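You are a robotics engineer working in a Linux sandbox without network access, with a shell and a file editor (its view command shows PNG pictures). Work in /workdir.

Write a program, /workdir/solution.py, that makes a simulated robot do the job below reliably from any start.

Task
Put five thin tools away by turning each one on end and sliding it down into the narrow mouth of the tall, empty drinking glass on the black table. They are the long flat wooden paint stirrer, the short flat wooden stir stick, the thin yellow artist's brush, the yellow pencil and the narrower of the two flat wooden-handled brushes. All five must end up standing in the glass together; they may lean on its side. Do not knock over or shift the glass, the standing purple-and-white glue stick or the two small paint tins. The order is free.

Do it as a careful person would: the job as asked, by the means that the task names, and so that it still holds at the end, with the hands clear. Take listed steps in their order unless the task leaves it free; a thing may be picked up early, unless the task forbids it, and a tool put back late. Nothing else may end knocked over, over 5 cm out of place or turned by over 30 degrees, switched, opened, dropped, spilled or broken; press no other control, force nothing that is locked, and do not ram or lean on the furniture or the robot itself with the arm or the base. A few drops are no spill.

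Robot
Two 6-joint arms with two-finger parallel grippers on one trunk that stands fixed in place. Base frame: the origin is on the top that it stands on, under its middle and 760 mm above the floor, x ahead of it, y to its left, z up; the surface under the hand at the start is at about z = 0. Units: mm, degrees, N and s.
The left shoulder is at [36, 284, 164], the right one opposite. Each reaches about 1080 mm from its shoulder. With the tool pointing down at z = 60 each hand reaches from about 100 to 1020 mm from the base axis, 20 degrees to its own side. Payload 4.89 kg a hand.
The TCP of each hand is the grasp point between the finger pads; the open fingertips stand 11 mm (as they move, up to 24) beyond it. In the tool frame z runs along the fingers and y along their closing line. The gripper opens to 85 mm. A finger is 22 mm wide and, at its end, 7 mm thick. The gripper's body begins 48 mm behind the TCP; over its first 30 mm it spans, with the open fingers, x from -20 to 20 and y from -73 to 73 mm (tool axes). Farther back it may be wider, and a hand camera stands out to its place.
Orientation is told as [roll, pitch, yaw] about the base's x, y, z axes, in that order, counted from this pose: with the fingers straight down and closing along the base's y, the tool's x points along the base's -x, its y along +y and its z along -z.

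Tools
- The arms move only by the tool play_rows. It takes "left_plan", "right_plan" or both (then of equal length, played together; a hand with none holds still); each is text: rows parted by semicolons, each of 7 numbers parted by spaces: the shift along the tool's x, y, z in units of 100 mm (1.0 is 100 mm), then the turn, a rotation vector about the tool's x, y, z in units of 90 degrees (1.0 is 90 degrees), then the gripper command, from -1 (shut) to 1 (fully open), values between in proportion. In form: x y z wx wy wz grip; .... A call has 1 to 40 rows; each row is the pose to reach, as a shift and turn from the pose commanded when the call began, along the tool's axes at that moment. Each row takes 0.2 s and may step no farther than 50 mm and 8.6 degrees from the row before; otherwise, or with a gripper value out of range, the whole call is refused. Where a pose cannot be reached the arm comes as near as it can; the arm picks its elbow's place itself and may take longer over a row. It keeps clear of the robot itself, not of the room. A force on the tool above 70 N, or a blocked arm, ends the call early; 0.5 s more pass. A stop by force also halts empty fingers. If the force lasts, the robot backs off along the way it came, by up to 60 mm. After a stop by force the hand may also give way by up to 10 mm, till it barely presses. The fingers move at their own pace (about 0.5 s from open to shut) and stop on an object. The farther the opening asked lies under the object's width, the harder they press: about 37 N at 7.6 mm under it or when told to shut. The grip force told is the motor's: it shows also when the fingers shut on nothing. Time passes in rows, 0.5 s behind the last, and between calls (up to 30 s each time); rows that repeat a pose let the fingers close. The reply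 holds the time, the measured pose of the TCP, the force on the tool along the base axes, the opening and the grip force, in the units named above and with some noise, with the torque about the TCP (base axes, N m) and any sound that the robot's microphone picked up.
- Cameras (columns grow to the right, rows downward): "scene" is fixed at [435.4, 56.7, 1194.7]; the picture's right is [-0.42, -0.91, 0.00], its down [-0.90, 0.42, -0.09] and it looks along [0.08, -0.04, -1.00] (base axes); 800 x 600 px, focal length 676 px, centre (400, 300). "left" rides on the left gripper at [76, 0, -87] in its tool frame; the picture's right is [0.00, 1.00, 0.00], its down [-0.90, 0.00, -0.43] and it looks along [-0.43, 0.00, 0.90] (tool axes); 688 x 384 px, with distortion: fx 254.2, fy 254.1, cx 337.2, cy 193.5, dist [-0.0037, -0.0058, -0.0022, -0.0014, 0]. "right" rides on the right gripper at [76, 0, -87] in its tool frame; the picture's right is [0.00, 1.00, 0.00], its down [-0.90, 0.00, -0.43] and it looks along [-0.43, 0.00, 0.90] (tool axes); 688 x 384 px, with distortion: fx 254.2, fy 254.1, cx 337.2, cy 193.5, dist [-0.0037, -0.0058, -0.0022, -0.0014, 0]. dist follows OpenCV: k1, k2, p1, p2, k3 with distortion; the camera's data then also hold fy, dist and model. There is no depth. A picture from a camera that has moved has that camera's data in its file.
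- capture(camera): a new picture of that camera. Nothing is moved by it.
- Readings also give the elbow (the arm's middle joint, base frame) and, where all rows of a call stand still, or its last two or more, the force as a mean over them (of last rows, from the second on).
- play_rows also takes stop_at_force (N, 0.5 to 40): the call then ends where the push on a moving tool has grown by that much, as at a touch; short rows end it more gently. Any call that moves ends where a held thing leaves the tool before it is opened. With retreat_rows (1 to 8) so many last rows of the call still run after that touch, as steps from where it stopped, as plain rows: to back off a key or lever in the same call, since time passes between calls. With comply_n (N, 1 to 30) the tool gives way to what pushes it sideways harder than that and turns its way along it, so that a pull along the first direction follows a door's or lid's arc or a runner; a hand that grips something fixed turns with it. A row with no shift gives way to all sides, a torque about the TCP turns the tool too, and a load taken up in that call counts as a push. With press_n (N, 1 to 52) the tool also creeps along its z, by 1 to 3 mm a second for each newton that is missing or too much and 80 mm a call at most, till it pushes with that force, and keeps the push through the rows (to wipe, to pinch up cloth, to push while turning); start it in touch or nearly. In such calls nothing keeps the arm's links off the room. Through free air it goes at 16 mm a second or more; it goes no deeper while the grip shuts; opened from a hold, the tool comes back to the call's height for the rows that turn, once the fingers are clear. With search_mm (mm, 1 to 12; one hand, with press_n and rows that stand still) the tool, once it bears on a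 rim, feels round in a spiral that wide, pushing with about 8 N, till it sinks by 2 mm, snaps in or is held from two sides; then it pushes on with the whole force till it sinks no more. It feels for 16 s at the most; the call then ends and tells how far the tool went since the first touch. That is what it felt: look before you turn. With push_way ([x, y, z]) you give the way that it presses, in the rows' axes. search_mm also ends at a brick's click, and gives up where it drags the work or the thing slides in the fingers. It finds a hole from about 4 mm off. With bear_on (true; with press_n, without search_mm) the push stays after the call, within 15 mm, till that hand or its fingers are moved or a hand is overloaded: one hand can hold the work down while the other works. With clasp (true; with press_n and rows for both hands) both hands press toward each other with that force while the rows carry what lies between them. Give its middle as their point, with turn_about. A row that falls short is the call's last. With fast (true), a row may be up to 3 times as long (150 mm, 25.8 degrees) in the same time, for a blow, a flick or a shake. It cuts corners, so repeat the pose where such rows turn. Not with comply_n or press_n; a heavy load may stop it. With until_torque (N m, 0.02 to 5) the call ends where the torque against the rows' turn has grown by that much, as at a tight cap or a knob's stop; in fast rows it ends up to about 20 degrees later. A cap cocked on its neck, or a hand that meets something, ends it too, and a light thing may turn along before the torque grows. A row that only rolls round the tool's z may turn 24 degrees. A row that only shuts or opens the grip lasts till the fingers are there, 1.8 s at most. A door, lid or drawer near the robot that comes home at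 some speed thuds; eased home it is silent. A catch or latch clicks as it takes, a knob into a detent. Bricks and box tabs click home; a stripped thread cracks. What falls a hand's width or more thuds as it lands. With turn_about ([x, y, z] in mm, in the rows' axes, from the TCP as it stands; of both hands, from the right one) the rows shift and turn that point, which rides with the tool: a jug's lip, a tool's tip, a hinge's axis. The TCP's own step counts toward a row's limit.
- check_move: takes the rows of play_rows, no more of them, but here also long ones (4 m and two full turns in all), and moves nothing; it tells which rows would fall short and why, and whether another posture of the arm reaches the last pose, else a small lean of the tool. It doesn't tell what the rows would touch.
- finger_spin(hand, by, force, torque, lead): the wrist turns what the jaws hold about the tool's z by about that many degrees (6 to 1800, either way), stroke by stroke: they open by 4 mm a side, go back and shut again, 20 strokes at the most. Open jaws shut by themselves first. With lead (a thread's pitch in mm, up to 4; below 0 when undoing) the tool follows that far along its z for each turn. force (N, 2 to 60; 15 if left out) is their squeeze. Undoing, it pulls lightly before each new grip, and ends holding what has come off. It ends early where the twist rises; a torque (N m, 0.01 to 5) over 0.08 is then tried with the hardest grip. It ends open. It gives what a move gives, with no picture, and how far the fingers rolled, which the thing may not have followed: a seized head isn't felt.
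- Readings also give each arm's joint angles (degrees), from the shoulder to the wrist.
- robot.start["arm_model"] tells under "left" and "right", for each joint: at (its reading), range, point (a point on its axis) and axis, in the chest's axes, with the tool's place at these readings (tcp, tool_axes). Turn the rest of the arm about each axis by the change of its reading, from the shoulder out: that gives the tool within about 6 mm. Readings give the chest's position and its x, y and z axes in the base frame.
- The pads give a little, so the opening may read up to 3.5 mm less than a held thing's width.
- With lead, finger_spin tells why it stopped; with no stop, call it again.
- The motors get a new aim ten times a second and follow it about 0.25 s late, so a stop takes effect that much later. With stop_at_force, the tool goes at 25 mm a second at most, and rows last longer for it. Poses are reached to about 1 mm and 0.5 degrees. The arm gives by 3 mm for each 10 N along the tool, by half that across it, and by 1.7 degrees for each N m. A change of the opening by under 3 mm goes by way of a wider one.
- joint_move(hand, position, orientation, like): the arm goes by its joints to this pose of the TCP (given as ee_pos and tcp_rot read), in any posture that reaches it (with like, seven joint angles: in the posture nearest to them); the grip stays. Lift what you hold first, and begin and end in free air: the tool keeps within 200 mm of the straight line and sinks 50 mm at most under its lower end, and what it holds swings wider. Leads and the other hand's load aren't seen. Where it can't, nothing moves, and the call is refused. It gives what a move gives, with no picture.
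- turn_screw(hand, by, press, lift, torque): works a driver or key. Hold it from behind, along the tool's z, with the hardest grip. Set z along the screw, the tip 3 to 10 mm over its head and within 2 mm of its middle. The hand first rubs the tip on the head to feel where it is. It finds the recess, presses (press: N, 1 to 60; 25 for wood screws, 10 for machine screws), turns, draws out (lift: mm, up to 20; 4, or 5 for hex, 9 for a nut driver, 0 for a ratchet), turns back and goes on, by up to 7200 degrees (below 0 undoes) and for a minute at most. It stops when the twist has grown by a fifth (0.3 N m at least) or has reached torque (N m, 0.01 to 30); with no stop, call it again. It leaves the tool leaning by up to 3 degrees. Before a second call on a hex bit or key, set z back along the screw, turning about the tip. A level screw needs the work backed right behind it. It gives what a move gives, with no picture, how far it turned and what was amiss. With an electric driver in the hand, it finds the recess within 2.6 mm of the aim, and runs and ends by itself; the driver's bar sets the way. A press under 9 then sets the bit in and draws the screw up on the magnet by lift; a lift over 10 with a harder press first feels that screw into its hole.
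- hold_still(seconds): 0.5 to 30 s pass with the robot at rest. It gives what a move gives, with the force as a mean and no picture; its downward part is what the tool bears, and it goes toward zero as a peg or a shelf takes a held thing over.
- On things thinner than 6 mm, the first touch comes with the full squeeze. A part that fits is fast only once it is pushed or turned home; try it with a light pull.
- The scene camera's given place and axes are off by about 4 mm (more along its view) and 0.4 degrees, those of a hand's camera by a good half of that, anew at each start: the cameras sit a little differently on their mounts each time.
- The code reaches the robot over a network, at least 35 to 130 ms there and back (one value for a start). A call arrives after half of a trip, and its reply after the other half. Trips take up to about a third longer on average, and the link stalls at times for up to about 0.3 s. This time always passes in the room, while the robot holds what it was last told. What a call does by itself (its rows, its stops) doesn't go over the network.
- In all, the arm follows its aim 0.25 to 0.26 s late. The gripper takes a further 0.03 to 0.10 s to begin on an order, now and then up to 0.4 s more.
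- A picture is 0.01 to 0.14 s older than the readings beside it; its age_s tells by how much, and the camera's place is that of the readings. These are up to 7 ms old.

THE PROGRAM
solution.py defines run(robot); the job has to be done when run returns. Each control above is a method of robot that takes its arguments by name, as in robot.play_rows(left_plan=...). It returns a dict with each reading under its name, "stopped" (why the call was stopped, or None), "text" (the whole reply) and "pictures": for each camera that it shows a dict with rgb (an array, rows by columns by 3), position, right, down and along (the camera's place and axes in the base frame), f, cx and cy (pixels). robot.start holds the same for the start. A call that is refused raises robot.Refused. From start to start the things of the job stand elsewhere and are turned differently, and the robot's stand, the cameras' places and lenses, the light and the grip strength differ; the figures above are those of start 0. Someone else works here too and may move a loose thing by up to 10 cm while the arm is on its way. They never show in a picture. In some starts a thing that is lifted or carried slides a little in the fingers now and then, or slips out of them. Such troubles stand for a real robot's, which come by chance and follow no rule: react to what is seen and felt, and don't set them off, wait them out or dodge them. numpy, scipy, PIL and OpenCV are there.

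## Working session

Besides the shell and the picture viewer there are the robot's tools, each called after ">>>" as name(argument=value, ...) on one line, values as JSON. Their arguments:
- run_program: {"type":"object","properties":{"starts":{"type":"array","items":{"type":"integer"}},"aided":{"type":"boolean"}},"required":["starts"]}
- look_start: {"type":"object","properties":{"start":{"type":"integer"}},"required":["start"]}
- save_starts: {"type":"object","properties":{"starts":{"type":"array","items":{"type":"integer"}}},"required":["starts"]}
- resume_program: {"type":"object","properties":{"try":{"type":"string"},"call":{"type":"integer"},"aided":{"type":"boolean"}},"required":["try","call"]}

Start 0 reads:
t: 0.0
left_ee_pos: [421.1, 219.1, 453.0]
left_tcp_rot: [0.0, 0.0, 0.0]
left_ft_force: [0.0, 0.7, -0.2]
left_moment: [-0.01, 0.0, 0.0]
left_opening: 85.2
left_finger_force: 0.0
left_joint angles: [10.1, -11.4, 0.0, 84.4, 73.0, 90.0, 10.1]
left_elbow: [-23.9, 426.8, 581.7]
right_ee_pos: [440.0, -178.5, 424.4]
right_tcp_rot: [0.0, -0.1, 0.0]
right_ft_force: [-0.2, -0.4, -0.7]
right_moment: [0.01, 0.03, -0.01]
right_opening: 85.4
right_finger_force: 0.0
right_joint angles: [15.1, -7.3, 0.0, 85.4, 78.2, 90.0, 15.1]
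right_elbow: [8.0, -427.6, 588.1]
chest position: [-0.2, -0.0, 164.0]
chest axes: [[1.0, 0.0, 0.0], [0.0, 1.0, 0.0], [0.0, 0.0, 1.0]]
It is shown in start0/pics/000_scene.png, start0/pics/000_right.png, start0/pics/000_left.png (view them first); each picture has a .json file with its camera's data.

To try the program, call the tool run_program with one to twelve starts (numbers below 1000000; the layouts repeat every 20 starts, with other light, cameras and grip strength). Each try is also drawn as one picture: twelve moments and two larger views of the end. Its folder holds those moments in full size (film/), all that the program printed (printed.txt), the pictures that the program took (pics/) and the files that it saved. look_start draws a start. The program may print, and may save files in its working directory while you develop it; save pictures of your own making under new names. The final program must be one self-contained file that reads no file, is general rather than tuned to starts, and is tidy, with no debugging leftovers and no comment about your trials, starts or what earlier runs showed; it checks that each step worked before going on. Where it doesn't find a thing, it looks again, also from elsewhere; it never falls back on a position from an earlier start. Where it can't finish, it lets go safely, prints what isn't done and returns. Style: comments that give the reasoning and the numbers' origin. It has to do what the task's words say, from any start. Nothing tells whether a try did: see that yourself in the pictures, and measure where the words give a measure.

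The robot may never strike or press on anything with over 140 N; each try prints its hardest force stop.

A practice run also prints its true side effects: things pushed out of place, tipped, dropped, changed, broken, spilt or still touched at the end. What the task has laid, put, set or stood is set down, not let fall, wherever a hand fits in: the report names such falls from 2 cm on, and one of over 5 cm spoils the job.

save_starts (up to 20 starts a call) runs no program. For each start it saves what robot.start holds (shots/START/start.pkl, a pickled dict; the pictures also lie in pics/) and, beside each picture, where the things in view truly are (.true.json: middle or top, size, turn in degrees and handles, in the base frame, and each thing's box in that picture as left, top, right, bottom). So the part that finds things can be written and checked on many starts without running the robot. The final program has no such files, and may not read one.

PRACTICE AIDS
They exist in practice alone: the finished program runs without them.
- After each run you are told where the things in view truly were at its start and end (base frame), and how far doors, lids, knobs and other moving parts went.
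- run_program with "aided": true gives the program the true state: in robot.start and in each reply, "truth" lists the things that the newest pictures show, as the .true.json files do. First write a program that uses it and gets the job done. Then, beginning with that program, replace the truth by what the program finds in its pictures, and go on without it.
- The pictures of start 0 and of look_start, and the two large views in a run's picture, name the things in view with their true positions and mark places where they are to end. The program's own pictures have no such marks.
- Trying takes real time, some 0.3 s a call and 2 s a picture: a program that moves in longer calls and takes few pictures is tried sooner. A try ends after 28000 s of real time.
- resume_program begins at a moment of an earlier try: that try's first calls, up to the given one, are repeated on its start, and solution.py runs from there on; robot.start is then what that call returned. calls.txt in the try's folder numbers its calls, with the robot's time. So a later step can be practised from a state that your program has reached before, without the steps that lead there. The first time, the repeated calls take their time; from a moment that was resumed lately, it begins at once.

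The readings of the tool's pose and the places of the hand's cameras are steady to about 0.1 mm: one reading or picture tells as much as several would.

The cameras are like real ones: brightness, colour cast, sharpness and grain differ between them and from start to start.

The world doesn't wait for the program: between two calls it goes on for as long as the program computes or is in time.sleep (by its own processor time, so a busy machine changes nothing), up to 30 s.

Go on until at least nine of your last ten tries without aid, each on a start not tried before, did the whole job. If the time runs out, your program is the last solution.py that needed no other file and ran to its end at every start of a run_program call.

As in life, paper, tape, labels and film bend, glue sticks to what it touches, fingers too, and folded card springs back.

```bash
cd /workdir; ls -laR . | head -50; cat start0/pics/*.json; nproc; free -g; python3 -c "import cv2, scipy, numpy; print(cv2.__version__, scipy.__version__, numpy.__version__)"; pip list 2>/dev/null
```

```text
.:
total 16
drwxr-xr-x  4 agent agent 4096 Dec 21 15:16 .
drwxr-xr-x 22 root  root  4096 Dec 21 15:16 ..
drwxr-xr-x  2 agent agent 4096 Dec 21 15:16 pics
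drwxr-xr-x  3 agent agent 4096 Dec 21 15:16 start0

./pics:
total 8
drwxr-xr-x 2 agent agent 4096 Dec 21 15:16 .
drwxr-xr-x 4 agent agent 4096 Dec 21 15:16 ..

./start0:
total 12
drwxr-xr-x 3 agent agent 4096 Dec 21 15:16 .
drwxr-xr-x 4 agent agent 4096 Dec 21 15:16 ..
drwxr-xr-x 2 agent agent 4096 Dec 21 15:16 pics

./start0/pics:
total 1420
drwxr-xr-x 2 agent agent   4096 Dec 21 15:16 .
drwxr-xr-x 3 agent agent   4096 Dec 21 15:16 ..
-rw-r--r-- 1 agent agent    271 Jan  1  1970 000_left.json
-rw-r--r-- 1 agent agent 384506 Jan  1  1970 000_left.png
-rw-r--r-- 1 agent agent    275 Jan  1  1970 000_right.json
-rw-r--r-- 1 agent agent 377875 Jan  1  1970 000_right.png
-rw-r--r-- 1 agent agent    195 Jan  1  1970 000_scene.json
-rw-r--r-- 1 agent agent 663698 Jan  1  1970 000_scene.png
{"position": [344.8, 217.1, 539.5], "right": [0.0001, 1.0, 0.0006], "down": [0.9023, -0.0004, 0.431], "along": [0.431, 0.0006, -0.9023], "f": 254.2, "cx": 337.2, "cy": 193.5, "fy": 254.1, "dist": [-0.0037, -0.0058, -0.0022, -0.0014, 0], "model": "radial", "age_s": 0.108}{"position": [364.3, -179.3, 510.6], "right": [-0.0002, 1.0, 0.0015], "down": [0.9016, -0.0004, 0.4326], "along": [0.4326, 0.0014, -0.9016], "f": 254.2, "cx": 337.2, "cy": 193.5, "fy": 254.1, "dist": [-0.0037, -0.0058, -0.0022, -0.0014, 0], "model": "radial", "age_s": 0.099}{"position": [435.4, 56.7, 1194.7], "right": [-0.4203, -0.9074, 0.0], "down": [-0.9037, 0.4186, -0.0897], "along": [0.0814, -0.0377, -0.996], "f": 676.0, "cx": 400.0, "cy": 300.0, "age_s": 0.107}2
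               total        used        free      shared  buff/cache   available
Mem:               3           0           3           0           0           3
Swap:              0           0           0
4.12.0 1.16.1 2.3.5
```

View /workdir/start0/pics/000_scene.png

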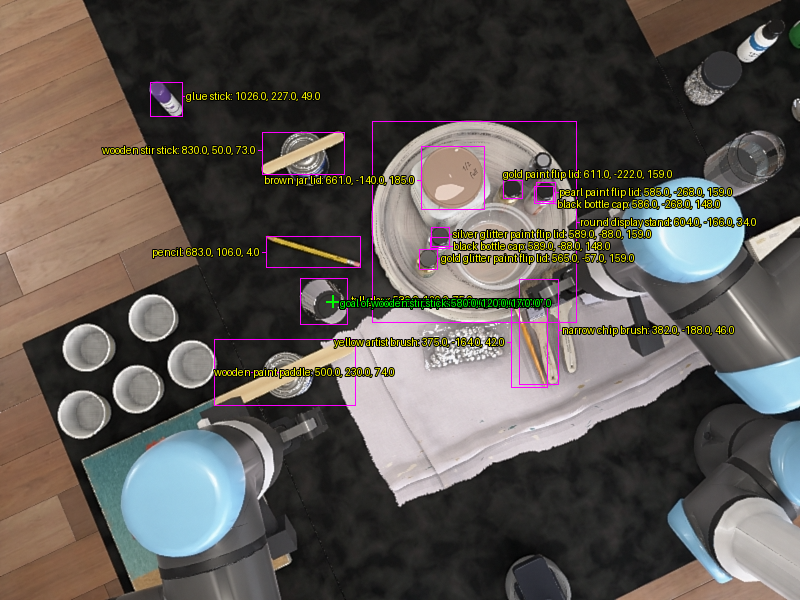

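View /workdir/start0/pics/000_right.png

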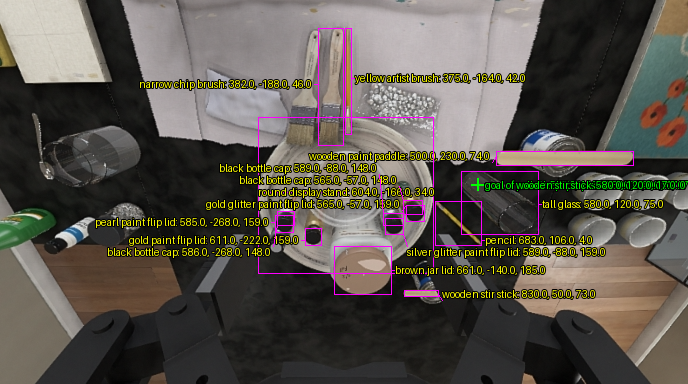

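View /workdir/start0/pics/000_left.png

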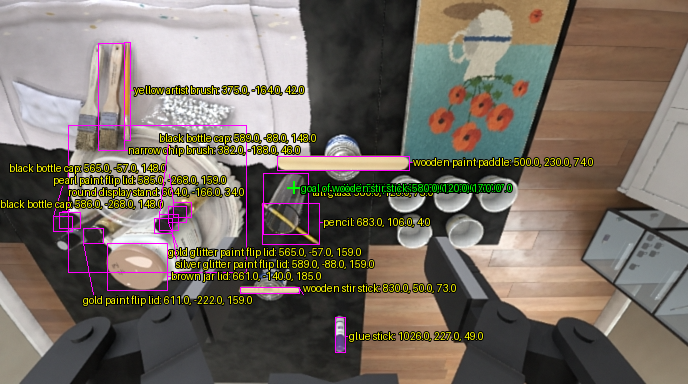

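>>> save_starts(starts=[0,1,2,3,4,5,6,7,8,9,10,11,12,13,14,15,16,17,18,19])

```text
shots/0: start.pkl, pics/000_scene.true.json, pics/000_right.true.json, pics/000_left.true.json
shots/1: start.pkl, pics/000_scene.true.json, pics/000_right.true.json, pics/000_left.true.json
shots/2: start.pkl, pics/000_scene.true.json, pics/000_right.true.json, pics/000_left.true.json
shots/3: start.pkl, pics/000_scene.true.json, pics/000_right.true.json, pics/000_left.true.json
shots/4: start.pkl, pics/000_scene.true.json, pics/000_right.true.json, pics/000_left.true.json
shots/5: start.pkl, pics/000_scene.true.json, pics/000_right.true.json, pics/000_left.true.json
shots/6: start.pkl, pics/000_scene.true.json, pics/000_right.true.json, pics/000_left.true.json
shots/7: start.pkl, pics/000_scene.true.json, pics/000_right.true.json, pics/000_left.true.json
shots/8: start.pkl, pics/000_scene.true.json, pics/000_right.true.json, pics/000_left.true.json
shots/9: start.pkl, pics/000_scene.true.json, pics/000_right.true.json, pics/000_left.true.json
shots/10: start.pkl, pics/000_scene.true.json, pics/000_right.true.json, pics/000_left.true.json
shots/11: start.pkl, pics/000_scene.true.json, pics/000_right.true.json, pics/000_left.true.json
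shots/12: start.pkl, pics/000_scene.true.json, pics/000_right.true.json, pics/000_left.true.json
shots/13: start.pkl, pics/000_scene.true.json, pics/000_right.true.json, pics/000_left.true.json
shots/14: start.pkl, pics/000_scene.true.json, pics/000_right.true.json, pics/000_left.true.json
shots/15: start.pkl, pics/000_scene.true.json, pics/000_right.true.json, pics/000_left.true.json
shots/16: start.pkl, pics/000_scene.true.json, pics/000_right.true.json, pics/000_left.true.json
shots/17: start.pkl, pics/000_scene.true.json, pics/000_right.true.json, pics/000_left.true.json
shots/18: start.pkl, pics/000_scene.true.json, pics/000_right.true.json, pics/000_left.true.json
shots/19: start.pkl, pics/000_scene.true.json, pics/000_right.true.json, pics/000_left.true.json
```

```bash
cd /workdir; ls -R shots/0; cat shots/0/pics/000_scene.true.json; python3 -c "
import pickle
s=pickle.load(open('shots/0/start.pkl','rb'))
for k,v in s.items():
    if k=='pictures':
        for c,p in v.items(): print(c,{a:(b if a!='rgb' else b.shape) for a,b in p.items()})
    else: print(k,repr(v))
"
```

```text
shots/0:
pics
start.pkl

shots/0/pics:
000_left.json
000_left.png
000_left.true.json
000_right.json
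000_right.png
000_right.true.json
000_scene.json
000_scene.png
000_scene.true.json
{"time_s": 0.0, "things": [{"name": "wooden paint paddle", "centre": [500.0, 230.0, 74.0], "size": [250.0, 26.0, 4.0], "yaw": -90.0, "tilt": 0, "foot_top_z": [72.0, 76.0], "box": [214, 339, 355, 405]}, {"name": "tall glass", "centre": [580.0, 120.0, 75.0], "size": [64.0, 62.0, 150.0], "yaw": -90.0, "tilt": 0, "foot_top_z": [0.0, 150.0], "box": [300, 278, 347, 324]}, {"name": "round display stand", "centre": [604.0, -166.0, 34.0], "size": [347.0, 347.0, 68.0], "yaw": -90.0, "tilt": 0, "foot_top_z": [0.0, 68.0], "box": [372, 121, 576, 322]}, {"name": "yellow artist brush", "centre": [375.0, -164.0, 42.0], "size": [180.0, 9.0, 8.0], "yaw": 0.0, "tilt": 26, "foot_top_z": [-1.0, 86.0], "box": [511, 299, 547, 387]}, {"name": "pencil", "centre": [683.0, 106.0, 4.0], "size": [172.0, 8.0, 8.0], "yaw": 48.0, "tilt": 0, "foot_top_z": [0.0, 8.0], "box": [266, 236, 360, 267]}, {"name": "narrow chip brush", "centre": [382.0, -188.0, 46.0], "size": [194.0, 33.0, 8.0], "yaw": -6.0, "tilt": 26, "foot_top_z": [-1.0, 94.0], "box": [519, 279, 558, 384]}, {"name": "wooden stir stick", "centre": [830.0, 50.0, 73.0], "size": [150.0, 18.0, 2.0], "yaw": -90.0, "tilt": 0, "foot_top_z": [72.0, 74.0], "box": [262, 132, 344, 174]}, {"name": "glue stick", "centre": [1026.0, 227.0, 49.0], "size": [25.0, 24.0, 97.0], "yaw": -99.0, "tilt": 0, "foot_top_z": [0.0, 97.0], "box": [150, 82, 182, 116]}, {"name": "pearl paint flip lid", "centre": [585.0, -268.0, 159.0], "handles": [[571.0, -264.0, 161.0]], "moves": "turns", "axis": [0.24, 0.97, 0.0], "pivot": [600.0, -272.0, 156.0], "now": -0.0, "shut_open": [0.0, 150.0], "box": [536, 182, 555, 201]}, {"name": "gold glitter paint flip lid", "centre": [565.0, -57.0, 159.0], "handles":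 [[550.0, -56.0, 161.0]], "moves": "turns", "axis": [0.05, 1.0, 0.0], "pivot": [580.0, -58.0, 156.0], "now": -0.0, "shut_open": [0.0, 150.0], "box": [419, 249, 437, 269]}, {"name": "silver glitter paint flip lid", "centre": [589.0, -88.0, 159.0], "handles": [[574.0, -89.0, 161.0]], "moves": "turns", "axis": [-0.1, 0.99, 0.0], "pivot": [604.0, -86.0, 156.0], "now": -0.0, "shut_open": [0.0, 150.0], "box": [431, 227, 449, 246]}, {"name": "gold paint flip lid", "centre": [611.0, -222.0, 159.0], "handles": [[597.0, -228.0, 161.0]], "moves": "turns", "axis": [-0.37, 0.93, 0.0], "pivot": [625.0, -217.0, 156.0], "now": -0.0, "shut_open": [0.0, 150.0], "box": [503, 180, 522, 198]}, {"name": "black bottle cap", "centre": [586.0, -268.0, 148.0], "size": [28.0, 28.0, 15.0], "yaw": -86.0, "tilt": 0, "foot_top_z": [140.0, 156.0], "box": [534, 186, 553, 203]}, {"name": "brown jar lid", "centre": [661.0, -140.0, 185.0], "size": [95.0, 95.0, 14.0], "yaw": -89.0, "tilt": 0, "foot_top_z": [178.0, 192.0], "box": [421, 146, 484, 209]}, {"name": "black bottle cap", "centre": [565.0, -57.0, 148.0], "size": [28.0, 28.0, 15.0], "yaw": -93.0, "tilt": 0, "foot_top_z": [140.0, 156.0]}, {"name": "black bottle cap", "centre": [589.0, -88.0, 148.0], "size": [28.0, 28.0, 15.0], "yaw": -76.0, "tilt": 0, "foot_top_z": [140.0, 156.0], "box": [430, 237, 449, 248]}]}stopped None
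text 't: 0.0\nleft_ee_pos: [421.1, 219.1, 453.0]\nleft_tcp_rot: [0.0, 0.0, 0.0]\nleft_ft_force: [0.0, 0.7, -0.2]\nleft_moment: [-0.01, 0.0, 0.0]\nleft_opening: 85.2\nleft_finger_force: 0.0\nleft_joint angles: [10.1, -11.4, 0.0, 84.4, 73.0, 90.0, 10.1]\nleft_elbow: [-23.9, 426.8, 581.7]\nright_ee_pos: [440.0, -178.5, 424.4]\nright_tcp_rot: [0.0, -0.1, 0.0]\nright_ft_force: [-0.2, -0.4, -0.7]\nright_moment: [0.01, 0.03, -0.01]\nright_opening: 85.4\nright_finger_force: 0.0\nright_joint angles: [15.1, -7.3, 0.0, 85.4, 78.2, 90.0, 15.1]\nright_elbow: [8.0, -427.6, 588.1]\nchest position: [-0.2, -0.0, 164.0]\nchest axes: [[1.0, 0.0, 0.0], [0.0, 1.0, 0.0], [0.0, 0.0, 1.0]]'
t 0.0
left_ee_pos [421.1, 219.1, 453.0]
left_tcp_rot [0.0, 0.0, 0.0]
left_ft_force [0.0, 0.7, -0.2]
left_moment [-0.01, 0.0, 0.0]
left_opening 85.2
left_finger_force 0.0
left_joint angles [10.1, -11.4, 0.0, 84.4, 73.0, 90.0, 10.1]
left_elbow [-23.9, 426.8, 581.7]
right_ee_pos [440.0, -178.5, 424.4]
right_tcp_rot [0.0, -0.1, 0.0]
right_ft_force [-0.2, -0.4, -0.7]
right_moment [0.01, 0.03, -0.01]
right_opening 85.4
right_finger_force 0.0
right_joint angles [15.1, -7.3, 0.0, 85.4, 78.2, 90.0, 15.1]
right_elbow [8.0, -427.6, 588.1]
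chest position [-0.2, -0.0, 164.0]
chest axes [[1.0, 0.0, 0.0], [0.0, 1.0, 0.0], [0.0, 0.0, 1.0]]
scene {'position': array([ 435.4,   56.7, 1194.7]), 'right': array([-0.4203, -0.9074,  0.    ]), 'down': array([-0.9037,  0.4186, -0.0897]), 'along': array([ 0.0814, -0.0377, -0.996 ]), 'f': 676.0, 'cx': 400.0, 'cy': 300.0, 'age_s': 0.107, 'rgb': (600, 800, 3)}
right {'position': array([ 364.3, -179.3,  510.6]), 'right': array([-2.0e-04,  1.0e+00,  1.5e-03]), 'down': array([ 9.016e-01, -4.000e-04,  4.326e-01]), 'along': array([ 0.4326,  0.0014, -0.9016]), 'f': 254.2, 'cx': 337.2, 'cy': 193.5, 'fy': 254.1, 'dist': array([-0.0037, -0.0058, -0.0022, -0.0014,  0.    ]), 'model': 'radial', 'age_s': 0.099, 'rgb': (384, 688, 3)}
left {'position': array([344.8, 217.1, 539.5]), 'right': array([1.e-04, 1.e+00, 6.e-04]), 'down': array([ 9.023e-01, -4.000e-04,  4.310e-01]), 'along': array([ 4.310e-01,  6.000e-04, -9.023e-01]), 'f': 254.2, 'cx': 337.2, 'cy': 193.5, 'fy': 254.1, 'dist': array([-0.0037, -0.0058, -0.0022, -0.0014,  0.    ]), 'model': 'radial', 'age_s': 0.108, 'rgb': (384, 688, 3)}
arm_model {'left': {'at': [10.15, -11.42, 0.0, 84.43, 73.03, 89.98, 10.15], 'range': [[-170.0, 170.0], [-95.0, 112.0], [0.0, 0.0], [2.0, 164.0], [-66.0, 273.0], [-170.0, 170.0], [-175.0, 175.0]], 'point': [[60.0, 420.0, 0.0], [35.7, 284.2, 0.0], [35.7, 284.2, 0.0], [-24.0, 427.9, 416.6], [345.0, 361.9, 531.2], [322.6, 236.9, 531.2], [421.1, 219.2, 431.2]], 'axis': [[0.0, 0.0, -1.0], [0.1762, 0.9844, 0.0], [0.0, 0.0, 0.0], [0.1762, 0.9844, 0.0], [-0.1762, -0.9844, 0.0], [0.9844, -0.1762, 0.0004], [-0.0003, 0.0004, 1.0]], 'slides': [False, False, False, False, False, False, False], 'tcp': [421.1, 219.2, 289.2], 'tool_axes': [[-1.0, 0.0, -0.0003], [0.0, 1.0, -0.0004], [0.0003, -0.0004, -1.0]]}, 'right':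 {'at': [15.11, -7.32, 0.0, 85.43, 78.22, 90.01, 15.1], 'range': [[-170.0, 170.0], [-95.0, 112.0], [0.0, 0.0], [2.0, 164.0], [-66.0, 273.0], [-170.0, 170.0], [-175.0, 175.0]], 'point': [[60.0, -420.0, 0.0], [24.0, -286.8, 0.0], [24.0, -286.8, 0.0], [5.9, -427.4, 421.6], [376.2, -327.4, 502.3], [343.1, -204.8, 502.3], [439.8, -178.7, 402.5]], 'axis': [[0.0, 0.0, 1.0], [-0.2607, 0.9654, 0.0], [0.0, 0.0, 0.0], [-0.2607, 0.9654, 0.0], [0.2607, -0.9654, 0.0], [-0.9654, -0.2607, -0.0019], [0.0019, 0.0003, -1.0]], 'slides': [False, False, False, False, False, False, False], 'tcp': [440.1, -178.6, 260.5], 'tool_axes': [[-1.0, -0.0002, -0.0019], [-0.0002, 1.0, 0.0003], [0.0019, 0.0003, -1.0]]}}
```

View /workdir/shots/0/pics/000_scene.png

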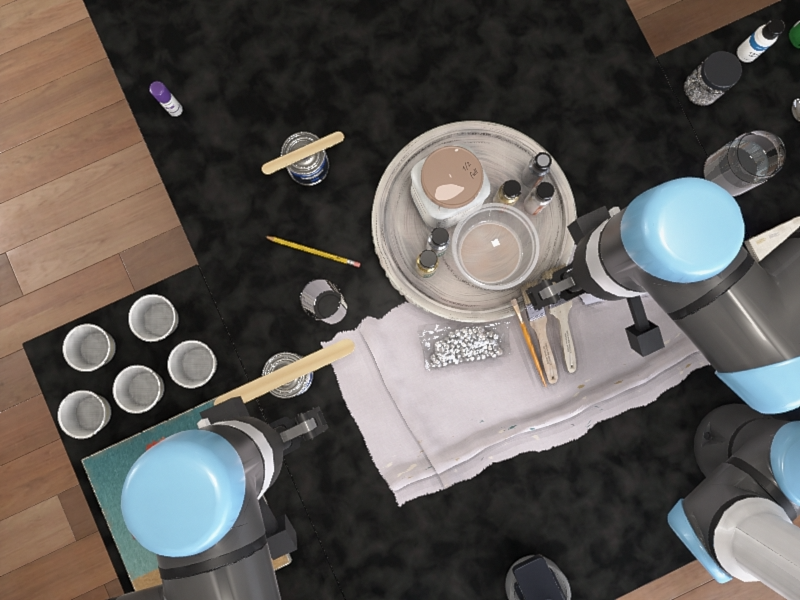

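```bash
cd /workdir; cat > tab.py <<'E'
import json,pickle,numpy as np
names=["wooden paint paddle","wooden stir stick","pencil","yellow artist brush","narrow chip brush","tall glass","round display stand","glue stick","brown jar lid"]
T={}
for s in range(20):
    d={}
    for c in ['scene','left','right']:
        for t in json.load(open(f'shots/{s}/pics/000_{c}.true.json'))['things']:
            d[t['name']]=t
    T[s]=d
print(set(k for s in T for k in T[s]))
for n in names:
    print(n)
    for s in range(20):
        t=T[s].get(n)
        print('  ',s,t and (t['centre'],t['size'],t['yaw'],t['tilt'],t['foot_top_z']))
for s in range(20):
    st=pickle.load(open(f'shots/{s}/start.pkl','rb'))
    p=st['pictures']
    print(s,st['left_ee_pos'],st['right_ee_pos'],st['chest position'],p['scene']['position'],p['scene']['along'],p['scene']['f'],p['left']['f'])
E
python3 tab.py
python3 -c "
from PIL import Image
for k in range(5):
    im=Image.new('RGB',(1600,1200))
    for i in range(4):
        im.paste(Image.open(f'shots/{k*4+i}/pics/000_scene.png'),((i%2)*800,(i//2)*600))
    im.save(f'pics/m{k}.png')
"
```

```text
{'gold glitter paint bottle', 'small enamel tin', 'pencil', 'silver glitter paint flip lid', 'silver paint flip lid', 'yellow artist brush', 'tall glass', 'black bottle cap', 'round display stand', 'wooden stir stick', 'pearl paint flip lid', 'gold paint flip lid', 'brown jar lid', 'gold glitter paint flip lid', 'wooden paint paddle', 'glue stick', 'narrow chip brush', 'gold paint cup'}
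wooden paint paddle
   0 ([500.0, 230.0, 74.0], [250.0, 26.0, 4.0], -90.0, 0, [72.0, 76.0])
   1 ([500.0, 230.0, 74.0], [250.0, 26.0, 4.0], -90.0, 0, [72.0, 76.0])
   2 ([450.0, 230.0, 74.0], [250.0, 26.0, 4.0], -90.0, 0, [72.0, 76.0])
   3 ([500.0, 180.0, 74.0], [250.0, 26.0, 4.0], -90.0, 0, [72.0, 76.0])
   4 ([500.0, 230.0, 74.0], [250.0, 26.0, 4.0], -90.0, 0, [72.0, 76.0])
   5 ([450.0, 280.0, 74.0], [250.0, 26.0, 4.0], -90.0, 0, [72.0, 76.0])
   6 ([500.0, 180.0, 74.0], [250.0, 26.0, 4.0], -90.0, 0, [72.0, 76.0])
   7 ([500.0, 230.0, 74.0], [250.0, 26.0, 4.0], -90.0, 0, [72.0, 76.0])
   8 ([450.0, 230.0, 74.0], [250.0, 26.0, 4.0], -90.0, 0, [72.0, 76.0])
   9 ([500.0, 230.0, 74.0], [250.0, 26.0, 4.0], -90.0, 0, [72.0, 76.0])
   10 ([500.0, 230.0, 74.0], [250.0, 26.0, 4.0], -90.0, 0, [72.0, 76.0])
   11 ([500.0, 230.0, 74.0], [250.0, 26.0, 4.0], -90.0, 0, [72.0, 76.0])
   12 ([500.0, 180.0, 74.0], [250.0, 26.0, 4.0], -90.0, 0, [72.0, 76.0])
   13 ([500.0, 230.0, 74.0], [250.0, 26.0, 4.0], -90.0, 0, [72.0, 76.0])
   14 ([450.0, 230.0, 74.0], [250.0, 26.0, 4.0], -90.0, 0, [72.0, 76.0])
   15 ([500.0, 180.0, 74.0], [250.0, 26.0, 4.0], -90.0, 0, [72.0, 76.0])
   16 ([500.0, 230.0, 74.0], [250.0, 26.0, 4.0], -90.0, 0, [72.0, 76.0])
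   17 ([500.0, 180.0, 74.0], [250.0, 26.0, 4.0], -90.0, 0, [72.0, 76.0])
   18 ([500.0, 180.0, 74.0], [250.0, 26.0, 4.0], -90.0, 0, [72.0, 76.0])
   19 ([500.0, 230.0, 74.0], [250.0, 26.0, 4.0], -90.0, 0, [72.0, 76.0])
wooden stir stick
   0 ([830.0, 50.0, 73.0], [150.0, 18.0, 2.0], -90.0, 0, [72.0, 74.0])
   1 ([830.0, 50.0, 73.0], [150.0, 18.0, 2.0], -90.0, 0, [72.0, 74.0])
   2 ([780.0, 50.0, 73.0], [150.0, 18.0, 2.0], -90.0, 0, [72.0, 74.0])
   3 ([830.0, 0.0, 73.0], [150.0, 18.0, 2.0], -90.0, 0, [72.0, 74.0])
   4 ([830.0, 50.0, 73.0], [150.0, 18.0, 2.0], -90.0, 0, [72.0, 74.0])
   5 ([780.0, 100.0, 73.0], [150.0, 18.0, 2.0], -90.0, 0, [72.0, 74.0])
   6 ([830.0, 0.0, 73.0], [150.0, 18.0, 2.0], -90.0, 0, [72.0, 74.0])
   7 ([830.0, 50.0, 73.0], [150.0, 18.0, 2.0], -90.0, 0, [72.0, 74.0])
   8 ([780.0, 50.0, 73.0], [150.0, 18.0, 2.0], -90.0, 0, [72.0, 74.0])
   9 ([830.0, 50.0, 73.0], [150.0, 18.0, 2.0], -90.0, 0, [72.0, 74.0])
   10 ([830.0, 50.0, 73.0], [150.0, 18.0, 2.0], -90.0, 0, [72.0, 74.0])
   11 ([830.0, 50.0, 73.0], [150.0, 18.0, 2.0], -90.0, 0, [72.0, 74.0])
   12 ([830.0, 0.0, 73.0], [150.0, 18.0, 2.0], -90.0, 0, [72.0, 74.0])
   13 ([830.0, 50.0, 73.0], [150.0, 18.0, 2.0], -90.0, 0, [72.0, 74.0])
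   14 ([780.0, 50.0, 73.0], [150.0, 18.0, 2.0], -90.0, 0, [72.0, 74.0])
   15 ([830.0, 0.0, 73.0], [150.0, 18.0, 2.0], -90.0, 0, [72.0, 74.0])
   16 ([830.0, 50.0, 73.0], [150.0, 18.0, 2.0], -90.0, 0, [72.0, 74.0])
   17 ([830.0, 0.0, 73.0], [150.0, 18.0, 2.0], -90.0, 0, [72.0, 74.0])
   18 ([830.0, 0.0, 73.0], [150.0, 18.0, 2.0], -90.0, 0, [72.0, 74.0])
   19 ([830.0, 50.0, 73.0], [150.0, 18.0, 2.0], -90.0, 0, [72.0, 74.0])
pencil
   0 ([683.0, 106.0, 4.0], [172.0, 8.0, 8.0], 48.0, 0, [0.0, 8.0])
   1 ([707.0, 258.0, 4.0], [172.0, 8.0, 8.0], -159.0, 0, [0.0, 8.0])
   2 ([875.0, 117.0, 4.0], [172.0, 8.0, 8.0], 173.0, 0, [0.0, 8.0])
   3 ([764.0, 187.0, 4.0], [172.0, 8.0, 8.0], -88.0, 0, [0.0, 8.0])
   4 ([722.0, 205.0, 4.0], [172.0, 8.0, 8.0], -68.0, 0, [0.0, 8.0])
   5 ([783.0, 171.0, 4.0], [172.0, 8.0, 8.0], 10.0, 0, [0.0, 8.0])
   6 ([748.0, 216.0, 4.0], [172.0, 8.0, 8.0], 151.0, 0, [0.0, 8.0])
   7 ([758.0, 252.0, 4.0], [172.0, 8.0, 8.0], 138.0, 0, [0.0, 8.0])
   8 ([661.0, 154.0, 4.0], [172.0, 8.0, 8.0], 78.0, 0, [0.0, 8.0])
   9 ([753.0, 190.0, 4.0], [172.0, 8.0, 8.0], -133.0, 0, [0.0, 8.0])
   10 ([931.0, 103.0, 4.0], [172.0, 8.0, 8.0], -81.0, 0, [0.0, 8.0])
   11 ([666.0, 230.0, 4.0], [172.0, 8.0, 8.0], -1.0, 0, [0.0, 8.0])
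   12 ([733.0, 153.0, 4.0], [172.0, 8.0, 8.0], 74.0, 0, [0.0, 8.0])
   13 ([822.0, 230.0, 4.0], [172.0, 8.0, 8.0], -62.0, 0, [0.0, 8.0])
   14 ([602.0, 266.0, 4.0], [172.0, 8.0, 8.0], -31.0, 0, [0.0, 8.0])
   15 ([785.0, 232.0, 4.0], [172.0, 8.0, 8.0], -173.0, 0, [0.0, 8.0])
   16 ([793.0, 174.0, 4.0], [172.0, 8.0, 8.0], -42.0, 0, [0.0, 8.0])
   17 ([741.0, 110.0, 4.0], [172.0, 8.0, 8.0], -89.0, 0, [0.0, 8.0])
   18 ([688.0, 55.0, 4.0], [172.0, 8.0, 8.0], -154.0, 0, [0.0, 8.0])
   19 ([909.0, 123.0, 4.0], [172.0, 8.0, 8.0], 107.0, 0, [0.0, 8.0])
yellow artist brush
   0 ([375.0, -164.0, 42.0], [180.0, 9.0, 8.0], 0.0, 26, [-1.0, 86.0])
   1 ([375.0, -164.0, 42.0], [180.0, 9.0, 8.0], 0.0, 26, [-1.0, 86.0])
   2 ([325.0, -164.0, 42.0], [180.0, 9.0, 8.0], 0.0, 26, [-1.0, 86.0])
   3 ([375.0, -214.0, 42.0], [180.0, 9.0, 8.0], 0.0, 26, [-1.0, 86.0])
   4 ([375.0, -164.0, 42.0], [180.0, 9.0, 8.0], 0.0, 26, [-1.0, 86.0])
   5 ([325.0, -114.0, 42.0], [180.0, 9.0, 8.0], 0.0, 26, [-1.0, 86.0])
   6 ([375.0, -214.0, 42.0], [180.0, 9.0, 8.0], 0.0, 26, [-1.0, 86.0])
   7 ([375.0, -164.0, 42.0], [180.0, 9.0, 8.0], 0.0, 26, [-1.0, 86.0])
   8 ([325.0, -164.0, 42.0], [180.0, 9.0, 8.0], 0.0, 26, [-1.0, 86.0])
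   9 ([375.0, -164.0, 42.0], [180.0, 9.0, 8.0], 0.0, 26, [-1.0, 86.0])
   10 ([375.0, -164.0, 42.0], [180.0, 9.0, 8.0], 0.0, 26, [-1.0, 86.0])
   11 ([375.0, -164.0, 42.0], [180.0, 9.0, 8.0], 0.0, 26, [-1.0, 86.0])
   12 ([375.0, -214.0, 42.0], [180.0, 9.0, 8.0], 0.0, 26, [-1.0, 86.0])
   13 ([375.0, -164.0, 42.0], [180.0, 9.0, 8.0], 0.0, 26, [-1.0, 86.0])
   14 ([325.0, -164.0, 42.0], [180.0, 9.0, 8.0], 0.0, 26, [-1.0, 86.0])
   15 ([375.0, -214.0, 42.0], [180.0, 9.0, 8.0], 0.0, 26, [-1.0, 86.0])
   16 ([375.0, -164.0, 42.0], [180.0, 9.0, 8.0], 0.0, 26, [-1.0, 86.0])
   17 ([375.0, -214.0, 42.0], [180.0, 9.0, 8.0], 0.0, 26, [-1.0, 86.0])
   18 ([375.0, -214.0, 42.0], [180.0, 9.0, 8.0], 0.0, 26, [-1.0, 86.0])
   19 ([375.0, -164.0, 42.0], [180.0, 9.0, 8.0], 0.0, 26, [-1.0, 86.0])
narrow chip brush
   0 ([382.0, -188.0, 46.0], [194.0, 33.0, 8.0], -6.0, 26, [-1.0, 94.0])
   1 ([382.0, -188.0, 46.0], [194.0, 33.0, 8.0], -6.0, 26, [-1.0, 94.0])
   2 ([332.0, -188.0, 46.0], [194.0, 33.0, 8.0], -6.0, 26, [-1.0, 94.0])
   3 ([382.0, -238.0, 46.0], [194.0, 33.0, 8.0], -6.0, 26, [-1.0, 94.0])
   4 ([382.0, -188.0, 46.0], [194.0, 33.0, 8.0], -6.0, 26, [-1.0, 94.0])
   5 ([332.0, -138.0, 46.0], [194.0, 33.0, 8.0], -6.0, 26, [-1.0, 94.0])
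   6 ([382.0, -238.0, 46.0], [194.0, 33.0, 8.0], -6.0, 26, [-1.0, 94.0])
   7 ([382.0, -188.0, 46.0], [194.0, 33.0, 8.0], -6.0, 26, [-1.0, 94.0])
   8 ([332.0, -188.0, 46.0], [194.0, 33.0, 8.0], -6.0, 26, [-1.0, 94.0])
   9 ([382.0, -188.0, 46.0], [194.0, 33.0, 8.0], -6.0, 26, [-1.0, 94.0])
   10 ([382.0, -188.0, 46.0], [194.0, 33.0, 8.0], -6.0, 26, [-1.0, 94.0])
   11 ([382.0, -188.0, 46.0], [194.0, 33.0, 8.0], -6.0, 26, [-1.0, 94.0])
   12 ([382.0, -238.0, 46.0], [194.0, 33.0, 8.0], -6.0, 26, [-1.0, 94.0])
   13 ([382.0, -188.0, 46.0], [194.0, 33.0, 8.0], -6.0, 26, [-1.0, 94.0])
   14 ([332.0, -188.0, 46.0], [194.0, 33.0, 8.0], -6.0, 26, [-1.0, 94.0])
   15 ([382.0, -238.0, 46.0], [194.0, 33.0, 8.0], -6.0, 26, [-1.0, 94.0])
   16 ([382.0, -188.0, 46.0], [194.0, 33.0, 8.0], -6.0, 26, [-1.0, 94.0])
   17 ([382.0, -238.0, 46.0], [194.0, 33.0, 8.0], -6.0, 26, [-1.0, 94.0])
   18 ([382.0, -238.0, 46.0], [194.0, 33.0, 8.0], -6.0, 26, [-1.0, 94.0])
   19 ([382.0, -188.0, 46.0], [194.0, 33.0, 8.0], -6.0, 26, [-1.0, 94.0])
tall glass
   0 ([580.0, 120.0, 75.0], [64.0, 62.0, 150.0], -90.0, 0, [0.0, 150.0])
   1 ([583.0, 87.0, 75.0], [64.0, 62.0, 150.0], 68.0, 0, [0.0, 150.0])
   2 ([530.0, 120.0, 75.0], [64.0, 62.0, 150.0], -90.0, 0, [0.0, 150.0])
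   3 ([600.0, 174.0, 75.0], [64.0, 62.0, 150.0], -51.0, 0, [0.0, 150.0])
   4 ([580.0, 120.0, 75.0], [64.0, 62.0, 150.0], -90.0, 0, [0.0, 150.0])
   5 ([563.0, 265.0, 75.0], [64.0, 62.0, 150.0], 159.0, 0, [0.0, 150.0])
   6 ([580.0, 70.0, 75.0], [64.0, 62.0, 150.0], -90.0, 0, [0.0, 150.0])
   7 ([613.0, 192.0, 75.0], [64.0, 62.0, 150.0], 106.0, 0, [0.0, 150.0])
   8 ([561.0, 231.0, 75.0], [64.0, 62.0, 150.0], -147.0, 0, [0.0, 150.0])
   9 ([614.0, 234.0, 75.0], [64.0, 62.0, 150.0], -53.0, 0, [0.0, 150.0])
   10 ([591.0, 214.0, 75.0], [64.0, 62.0, 150.0], 76.0, 0, [0.0, 150.0])
   11 ([580.0, 120.0, 75.0], [64.0, 62.0, 150.0], -90.0, 0, [0.0, 150.0])
   12 ([596.0, 106.0, 75.0], [64.0, 62.0, 150.0], 90.0, 0, [0.0, 150.0])
   13 ([613.0, 76.0, 75.0], [64.0, 62.0, 150.0], 130.0, 0, [0.0, 150.0])
   14 ([559.0, 118.0, 75.0], [64.0, 62.0, 150.0], 87.0, 0, [0.0, 150.0])
   15 ([581.0, 56.0, 75.0], [64.0, 62.0, 150.0], 86.0, 0, [0.0, 150.0])
   16 ([585.0, 113.0, 75.0], [64.0, 62.0, 150.0], -10.0, 0, [0.0, 150.0])
   17 ([580.0, 70.0, 75.0], [64.0, 62.0, 150.0], -90.0, 0, [0.0, 150.0])
   18 ([605.0, 178.0, 75.0], [64.0, 62.0, 150.0], 61.0, 0, [0.0, 150.0])
   19 ([602.0, 80.0, 75.0], [64.0, 62.0, 150.0], 143.0, 0, [0.0, 150.0])
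round display stand
   0 ([604.0, -166.0, 34.0], [347.0, 347.0, 68.0], -90.0, 0, [0.0, 68.0])
   1 ([604.0, -166.0, 34.0], [347.0, 347.0, 68.0], -90.0, 0, [0.0, 68.0])
   2 ([554.0, -166.0, 34.0], [347.0, 347.0, 68.0], -90.0, 0, [0.0, 68.0])
   3 ([604.0, -216.0, 34.0], [347.0, 347.0, 68.0], -90.0, 0, [0.0, 68.0])
   4 ([604.0, -166.0, 34.0], [347.0, 347.0, 68.0], -90.0, 0, [0.0, 68.0])
   5 ([554.0, -116.0, 34.0], [347.0, 347.0, 68.0], -90.0, 0, [0.0, 68.0])
   6 ([604.0, -216.0, 34.0], [347.0, 347.0, 68.0], -90.0, 0, [0.0, 68.0])
   7 ([604.0, -166.0, 34.0], [347.0, 347.0, 68.0], -90.0, 0, [0.0, 68.0])
   8 ([554.0, -166.0, 34.0], [347.0, 347.0, 68.0], -90.0, 0, [0.0, 68.0])
   9 ([604.0, -166.0, 34.0], [347.0, 347.0, 68.0], -90.0, 0, [0.0, 68.0])
   10 ([604.0, -166.0, 34.0], [347.0, 347.0, 68.0], -90.0, 0, [0.0, 68.0])
   11 ([604.0, -166.0, 34.0], [347.0, 347.0, 68.0], -90.0, 0, [0.0, 68.0])
   12 ([604.0, -216.0, 34.0], [347.0, 347.0, 68.0], -90.0, 0, [0.0, 68.0])
   13 ([604.0, -166.0, 34.0], [347.0, 347.0, 68.0], -90.0, 0, [0.0, 68.0])
   14 ([554.0, -166.0, 34.0], [347.0, 347.0, 68.0], -90.0, 0, [0.0, 68.0])
   15 ([604.0, -216.0, 34.0], [347.0, 347.0, 68.0], -90.0, 0, [0.0, 68.0])
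   16 ([604.0, -166.0, 34.0], [347.0, 347.0, 68.0], -90.0, 0, [0.0, 68.0])
   17 ([604.0, -216.0, 34.0], [347.0, 347.0, 68.0], -90.0, 0, [0.0, 68.0])
   18 ([604.0, -216.0, 34.0], [347.0, 347.0, 68.0], -90.0, 0, [0.0, 68.0])
   19 ([604.0, -166.0, 34.0], [347.0, 347.0, 68.0], -90.0, 0, [0.0, 68.0])
glue stick
   0 ([1026.0, 227.0, 49.0], [25.0, 24.0, 97.0], -99.0, 0, [0.0, 97.0])
   1 ([978.0, 176.0, 49.0], [25.0, 24.0, 97.0], 74.0, 0, [0.0, 97.0])
   2 ([911.0, 203.0, 49.0], [25.0, 24.0, 97.0], -4.0, 0, [0.0, 97.0])
   3 ([827.0, 134.0, 49.0], [25.0, 24.0, 97.0], 66.0, 0, [0.0, 97.0])
   4 ([1067.0, 247.0, 49.0], [25.0, 24.0, 97.0], 156.0, 0, [0.0, 97.0])
   5 ([931.0, 179.0, 49.0], [25.0, 24.0, 97.0], 122.0, 0, [0.0, 97.0])
   6 ([925.0, 68.0, 49.0], [25.0, 24.0, 97.0], -163.0, 0, [0.0, 97.0])
   7 ([885.0, 173.0, 49.0], [25.0, 24.0, 97.0], 131.0, 0, [0.0, 97.0])
   8 ([827.0, 254.0, 49.0], [25.0, 24.0, 97.0], 41.0, 0, [0.0, 97.0])
   9 ([974.0, 188.0, 49.0], [25.0, 24.0, 97.0], 21.0, 0, [0.0, 97.0])
   10 ([1040.0, 225.0, 49.0], [25.0, 24.0, 97.0], -146.0, 0, [0.0, 97.0])
   11 ([960.0, 182.0, 49.0], [25.0, 24.0, 97.0], 96.0, 0, [0.0, 97.0])
   12 ([963.0, -9.0, 49.0], [25.0, 24.0, 97.0], -26.0, 0, [0.0, 97.0])
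   13 ([967.0, 96.0, 49.0], [25.0, 24.0, 97.0], 153.0, 0, [0.0, 97.0])
   14 ([958.0, 212.0, 49.0], [25.0, 24.0, 97.0], 0.0, 0, [0.0, 97.0])
   15 ([1077.0, 215.0, 49.0], [25.0, 24.0, 97.0], -95.0, 0, [0.0, 97.0])
   16 ([1071.0, 230.0, 49.0], [25.0, 24.0, 97.0], 17.0, 0, [0.0, 97.0])
   17 ([986.0, 141.0, 49.0], [25.0, 24.0, 97.0], -1.0, 0, [0.0, 97.0])
   18 ([924.0, 66.0, 49.0], [25.0, 24.0, 97.0], -111.0, 0, [0.0, 97.0])
   19 ([916.0, -16.0, 49.0], [25.0, 24.0, 97.0], 35.0, 0, [0.0, 97.0])
brown jar lid
   0 ([661.0, -140.0, 185.0], [95.0, 95.0, 14.0], -89.0, 0, [178.0, 192.0])
   1 ([661.0, -140.0, 185.0], [95.0, 95.0, 14.0], -89.0, 0, [178.0, 192.0])
   2 ([611.0, -140.0, 185.0], [95.0, 95.0, 14.0], -89.0, 0, [178.0, 192.0])
   3 ([661.0, -190.0, 185.0], [95.0, 95.0, 14.0], -89.0, 0, [178.0, 192.0])
   4 ([661.0, -140.0, 185.0], [95.0, 95.0, 14.0], -89.0, 0, [178.0, 192.0])
   5 ([611.0, -90.0, 185.0], [95.0, 95.0, 14.0], -89.0, 0, [178.0, 192.0])
   6 ([661.0, -190.0, 185.0], [95.0, 95.0, 14.0], -89.0, 0, [178.0, 192.0])
   7 ([661.0, -140.0, 185.0], [95.0, 95.0, 14.0], -89.0, 0, [178.0, 192.0])
   8 ([611.0, -140.0, 185.0], [95.0, 95.0, 14.0], -89.0, 0, [178.0, 192.0])
   9 ([661.0, -140.0, 185.0], [95.0, 95.0, 14.0], -89.0, 0, [178.0, 192.0])
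   10 ([661.0, -140.0, 185.0], [95.0, 95.0, 14.0], -89.0, 0, [178.0, 192.0])
   11 ([661.0, -140.0, 185.0], [95.0, 95.0, 14.0], -89.0, 0, [178.0, 192.0])
   12 ([661.0, -190.0, 185.0], [95.0, 95.0, 14.0], -89.0, 0, [178.0, 192.0])
   13 ([661.0, -140.0, 185.0], [95.0, 95.0, 14.0], -89.0, 0, [178.0, 192.0])
   14 ([611.0, -140.0, 185.0], [95.0, 95.0, 14.0], -89.0, 0, [178.0, 192.0])
   15 ([661.0, -190.0, 185.0], [95.0, 95.0, 14.0], -89.0, 0, [178.0, 192.0])
   16 ([661.0, -140.0, 185.0], [95.0, 95.0, 14.0], -89.0, 0, [178.0, 192.0])
   17 ([661.0, -190.0, 185.0], [95.0, 95.0, 14.0], -89.0, 0, [178.0, 192.0])
   18 ([661.0, -190.0, 185.0], [95.0, 95.0, 14.0], -89.0, 0, [178.0, 192.0])
   19 ([661.0, -140.0, 185.0], [95.0, 95.0, 14.0], -89.0, 0, [178.0, 192.0])
0 [421.1, 219.1, 453.0] [440.0, -178.5, 424.4] [-0.2, -0.0, 164.0] [ 435.4   56.7 1194.7] [ 0.0814 -0.0377 -0.996 ] 676.0 254.2
1 [484.8, 282.3, 387.6] [530.3, -183.3, 401.4] [-0.0, 0.1, 164.0] [ 887.9   62.7 1108.6] [-0.2999 -0.0535 -0.9525] 524.9 254.2
2 [500.4, 253.8, 382.8] [455.7, -132.7, 430.2] [0.1, 0.0, 164.1] [ 549.8   79.7 1193.5] [-0.0646 -0.0686 -0.9956] 575.5 254.2
3 [504.1, 246.5, 439.0] [455.6, -132.2, 435.9] [-0.1, 0.0, 164.1] [ 812.6   59.9 1111. ] [-0.2283 -0.0791 -0.9704] 801.6 254.2
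4 [519.6, 212.1, 408.0] [446.0, -163.5, 424.5] [-0.0, 0.0, 163.9] [ 345.1   63.9 1196.5] [ 0.193  -0.0561 -0.9796] 668.6 254.2
5 [410.4, 238.9, 470.3] [450.2, -150.1, 434.2] [-0.0, -0.0, 164.0] [ 596.6  360.7 1114.4] [-0.0899 -0.2999 -0.9497] 736.0 254.2
6 [451.3, 147.4, 408.9] [442.3, -173.4, 424.3] [0.2, -0.1, 164.1] [ 630.2  253.1 1092.9] [-0.1219 -0.2762 -0.9533] 701.8 254.2
7 [424.8, 212.2, 457.4] [456.8, -130.9, 414.0] [-0.1, 0.1, 163.9] [ 463.5   60.  1154.1] [ 0.0278 -0.0869 -0.9958] 721.3 254.2
8 [480.6, 289.4, 381.0] [441.4, -174.2, 464.7] [-0.2, -0.0, 164.1] [ 654.9   81.4 1136.8] [-0.1689 -0.0947 -0.9811] 534.2 254.2
9 [492.6, 268.8, 444.7] [462.9, -105.1, 399.0] [0.1, 0.2, 163.9] [ 721.4  309.3 1106.2] [-0.1374 -0.3026 -0.9432] 677.6 254.2
10 [502.2, 250.5, 388.4] [533.0, -175.2, 373.9] [0.1, -0.0, 164.0] [ 468.3  -30.7 1204.3] [ 0.075   0.0223 -0.9969] 509.6 254.2
11 [474.1, 300.4, 448.9] [461.9, -109.6, 395.6] [-0.1, -0.1, 163.9] [ 442.5  113.5 1149.2] [ 0.0639 -0.1163 -0.9912] 672.4 254.2
12 [366.3, 129.1, 467.6] [437.2, -185.7, 448.4] [0.1, -0.1, 163.9] [ 538.3  312.2 1070.9] [ 0.0349 -0.3062 -0.9513] 745.2 254.2
13 [428.0, 206.2, 466.7] [512.6, -227.8, 392.2] [0.2, -0.0, 163.9] [ 699.2   81.4 1139.1] [-0.1612 -0.0919 -0.9826] 539.1 254.2
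14 [493.1, 267.6, 447.3] [452.1, -146.1, 418.5] [0.1, -0.1, 164.1] [ 416.5  -14.5 1187.3] [ 0.0642  0.0034 -0.9979] 547.4 254.2
15 [499.1, 256.7, 404.8] [534.7, -169.9, 388.3] [0.1, 0.1, 164.1] [ 461.3  -19.4 1234.4] [ 0.0983  0.0079 -0.9951] 522.3 254.2
16 [476.9, 295.2, 374.1] [431.3, -197.9, 462.3] [0.0, 0.0, 164.1] [ 802.7   96.  1206.5] [-0.1747 -0.0639 -0.9825] 487.5 254.2
17 [518.1, 215.5, 422.3] [437.6, -184.6, 449.8] [-0.1, 0.1, 164.0] [ 834.1  104.3 1126.3] [-0.244  -0.1334 -0.9605] 519.3 254.2
18 [565.2, 204.5, 365.5] [437.3, -184.3, 470.0] [0.1, 0.1, 163.9] [ 252.5  121.6 1085.5] [ 0.2059 -0.1897 -0.96  ] 679.0 254.2
19 [489.9, 273.2, 450.2] [426.2, -208.4, 453.0] [-0.0, 0.1, 164.2] [ 824.3 -114.  1101.8] [-0.274   0.1196 -0.9543] 614.2 254.2
```

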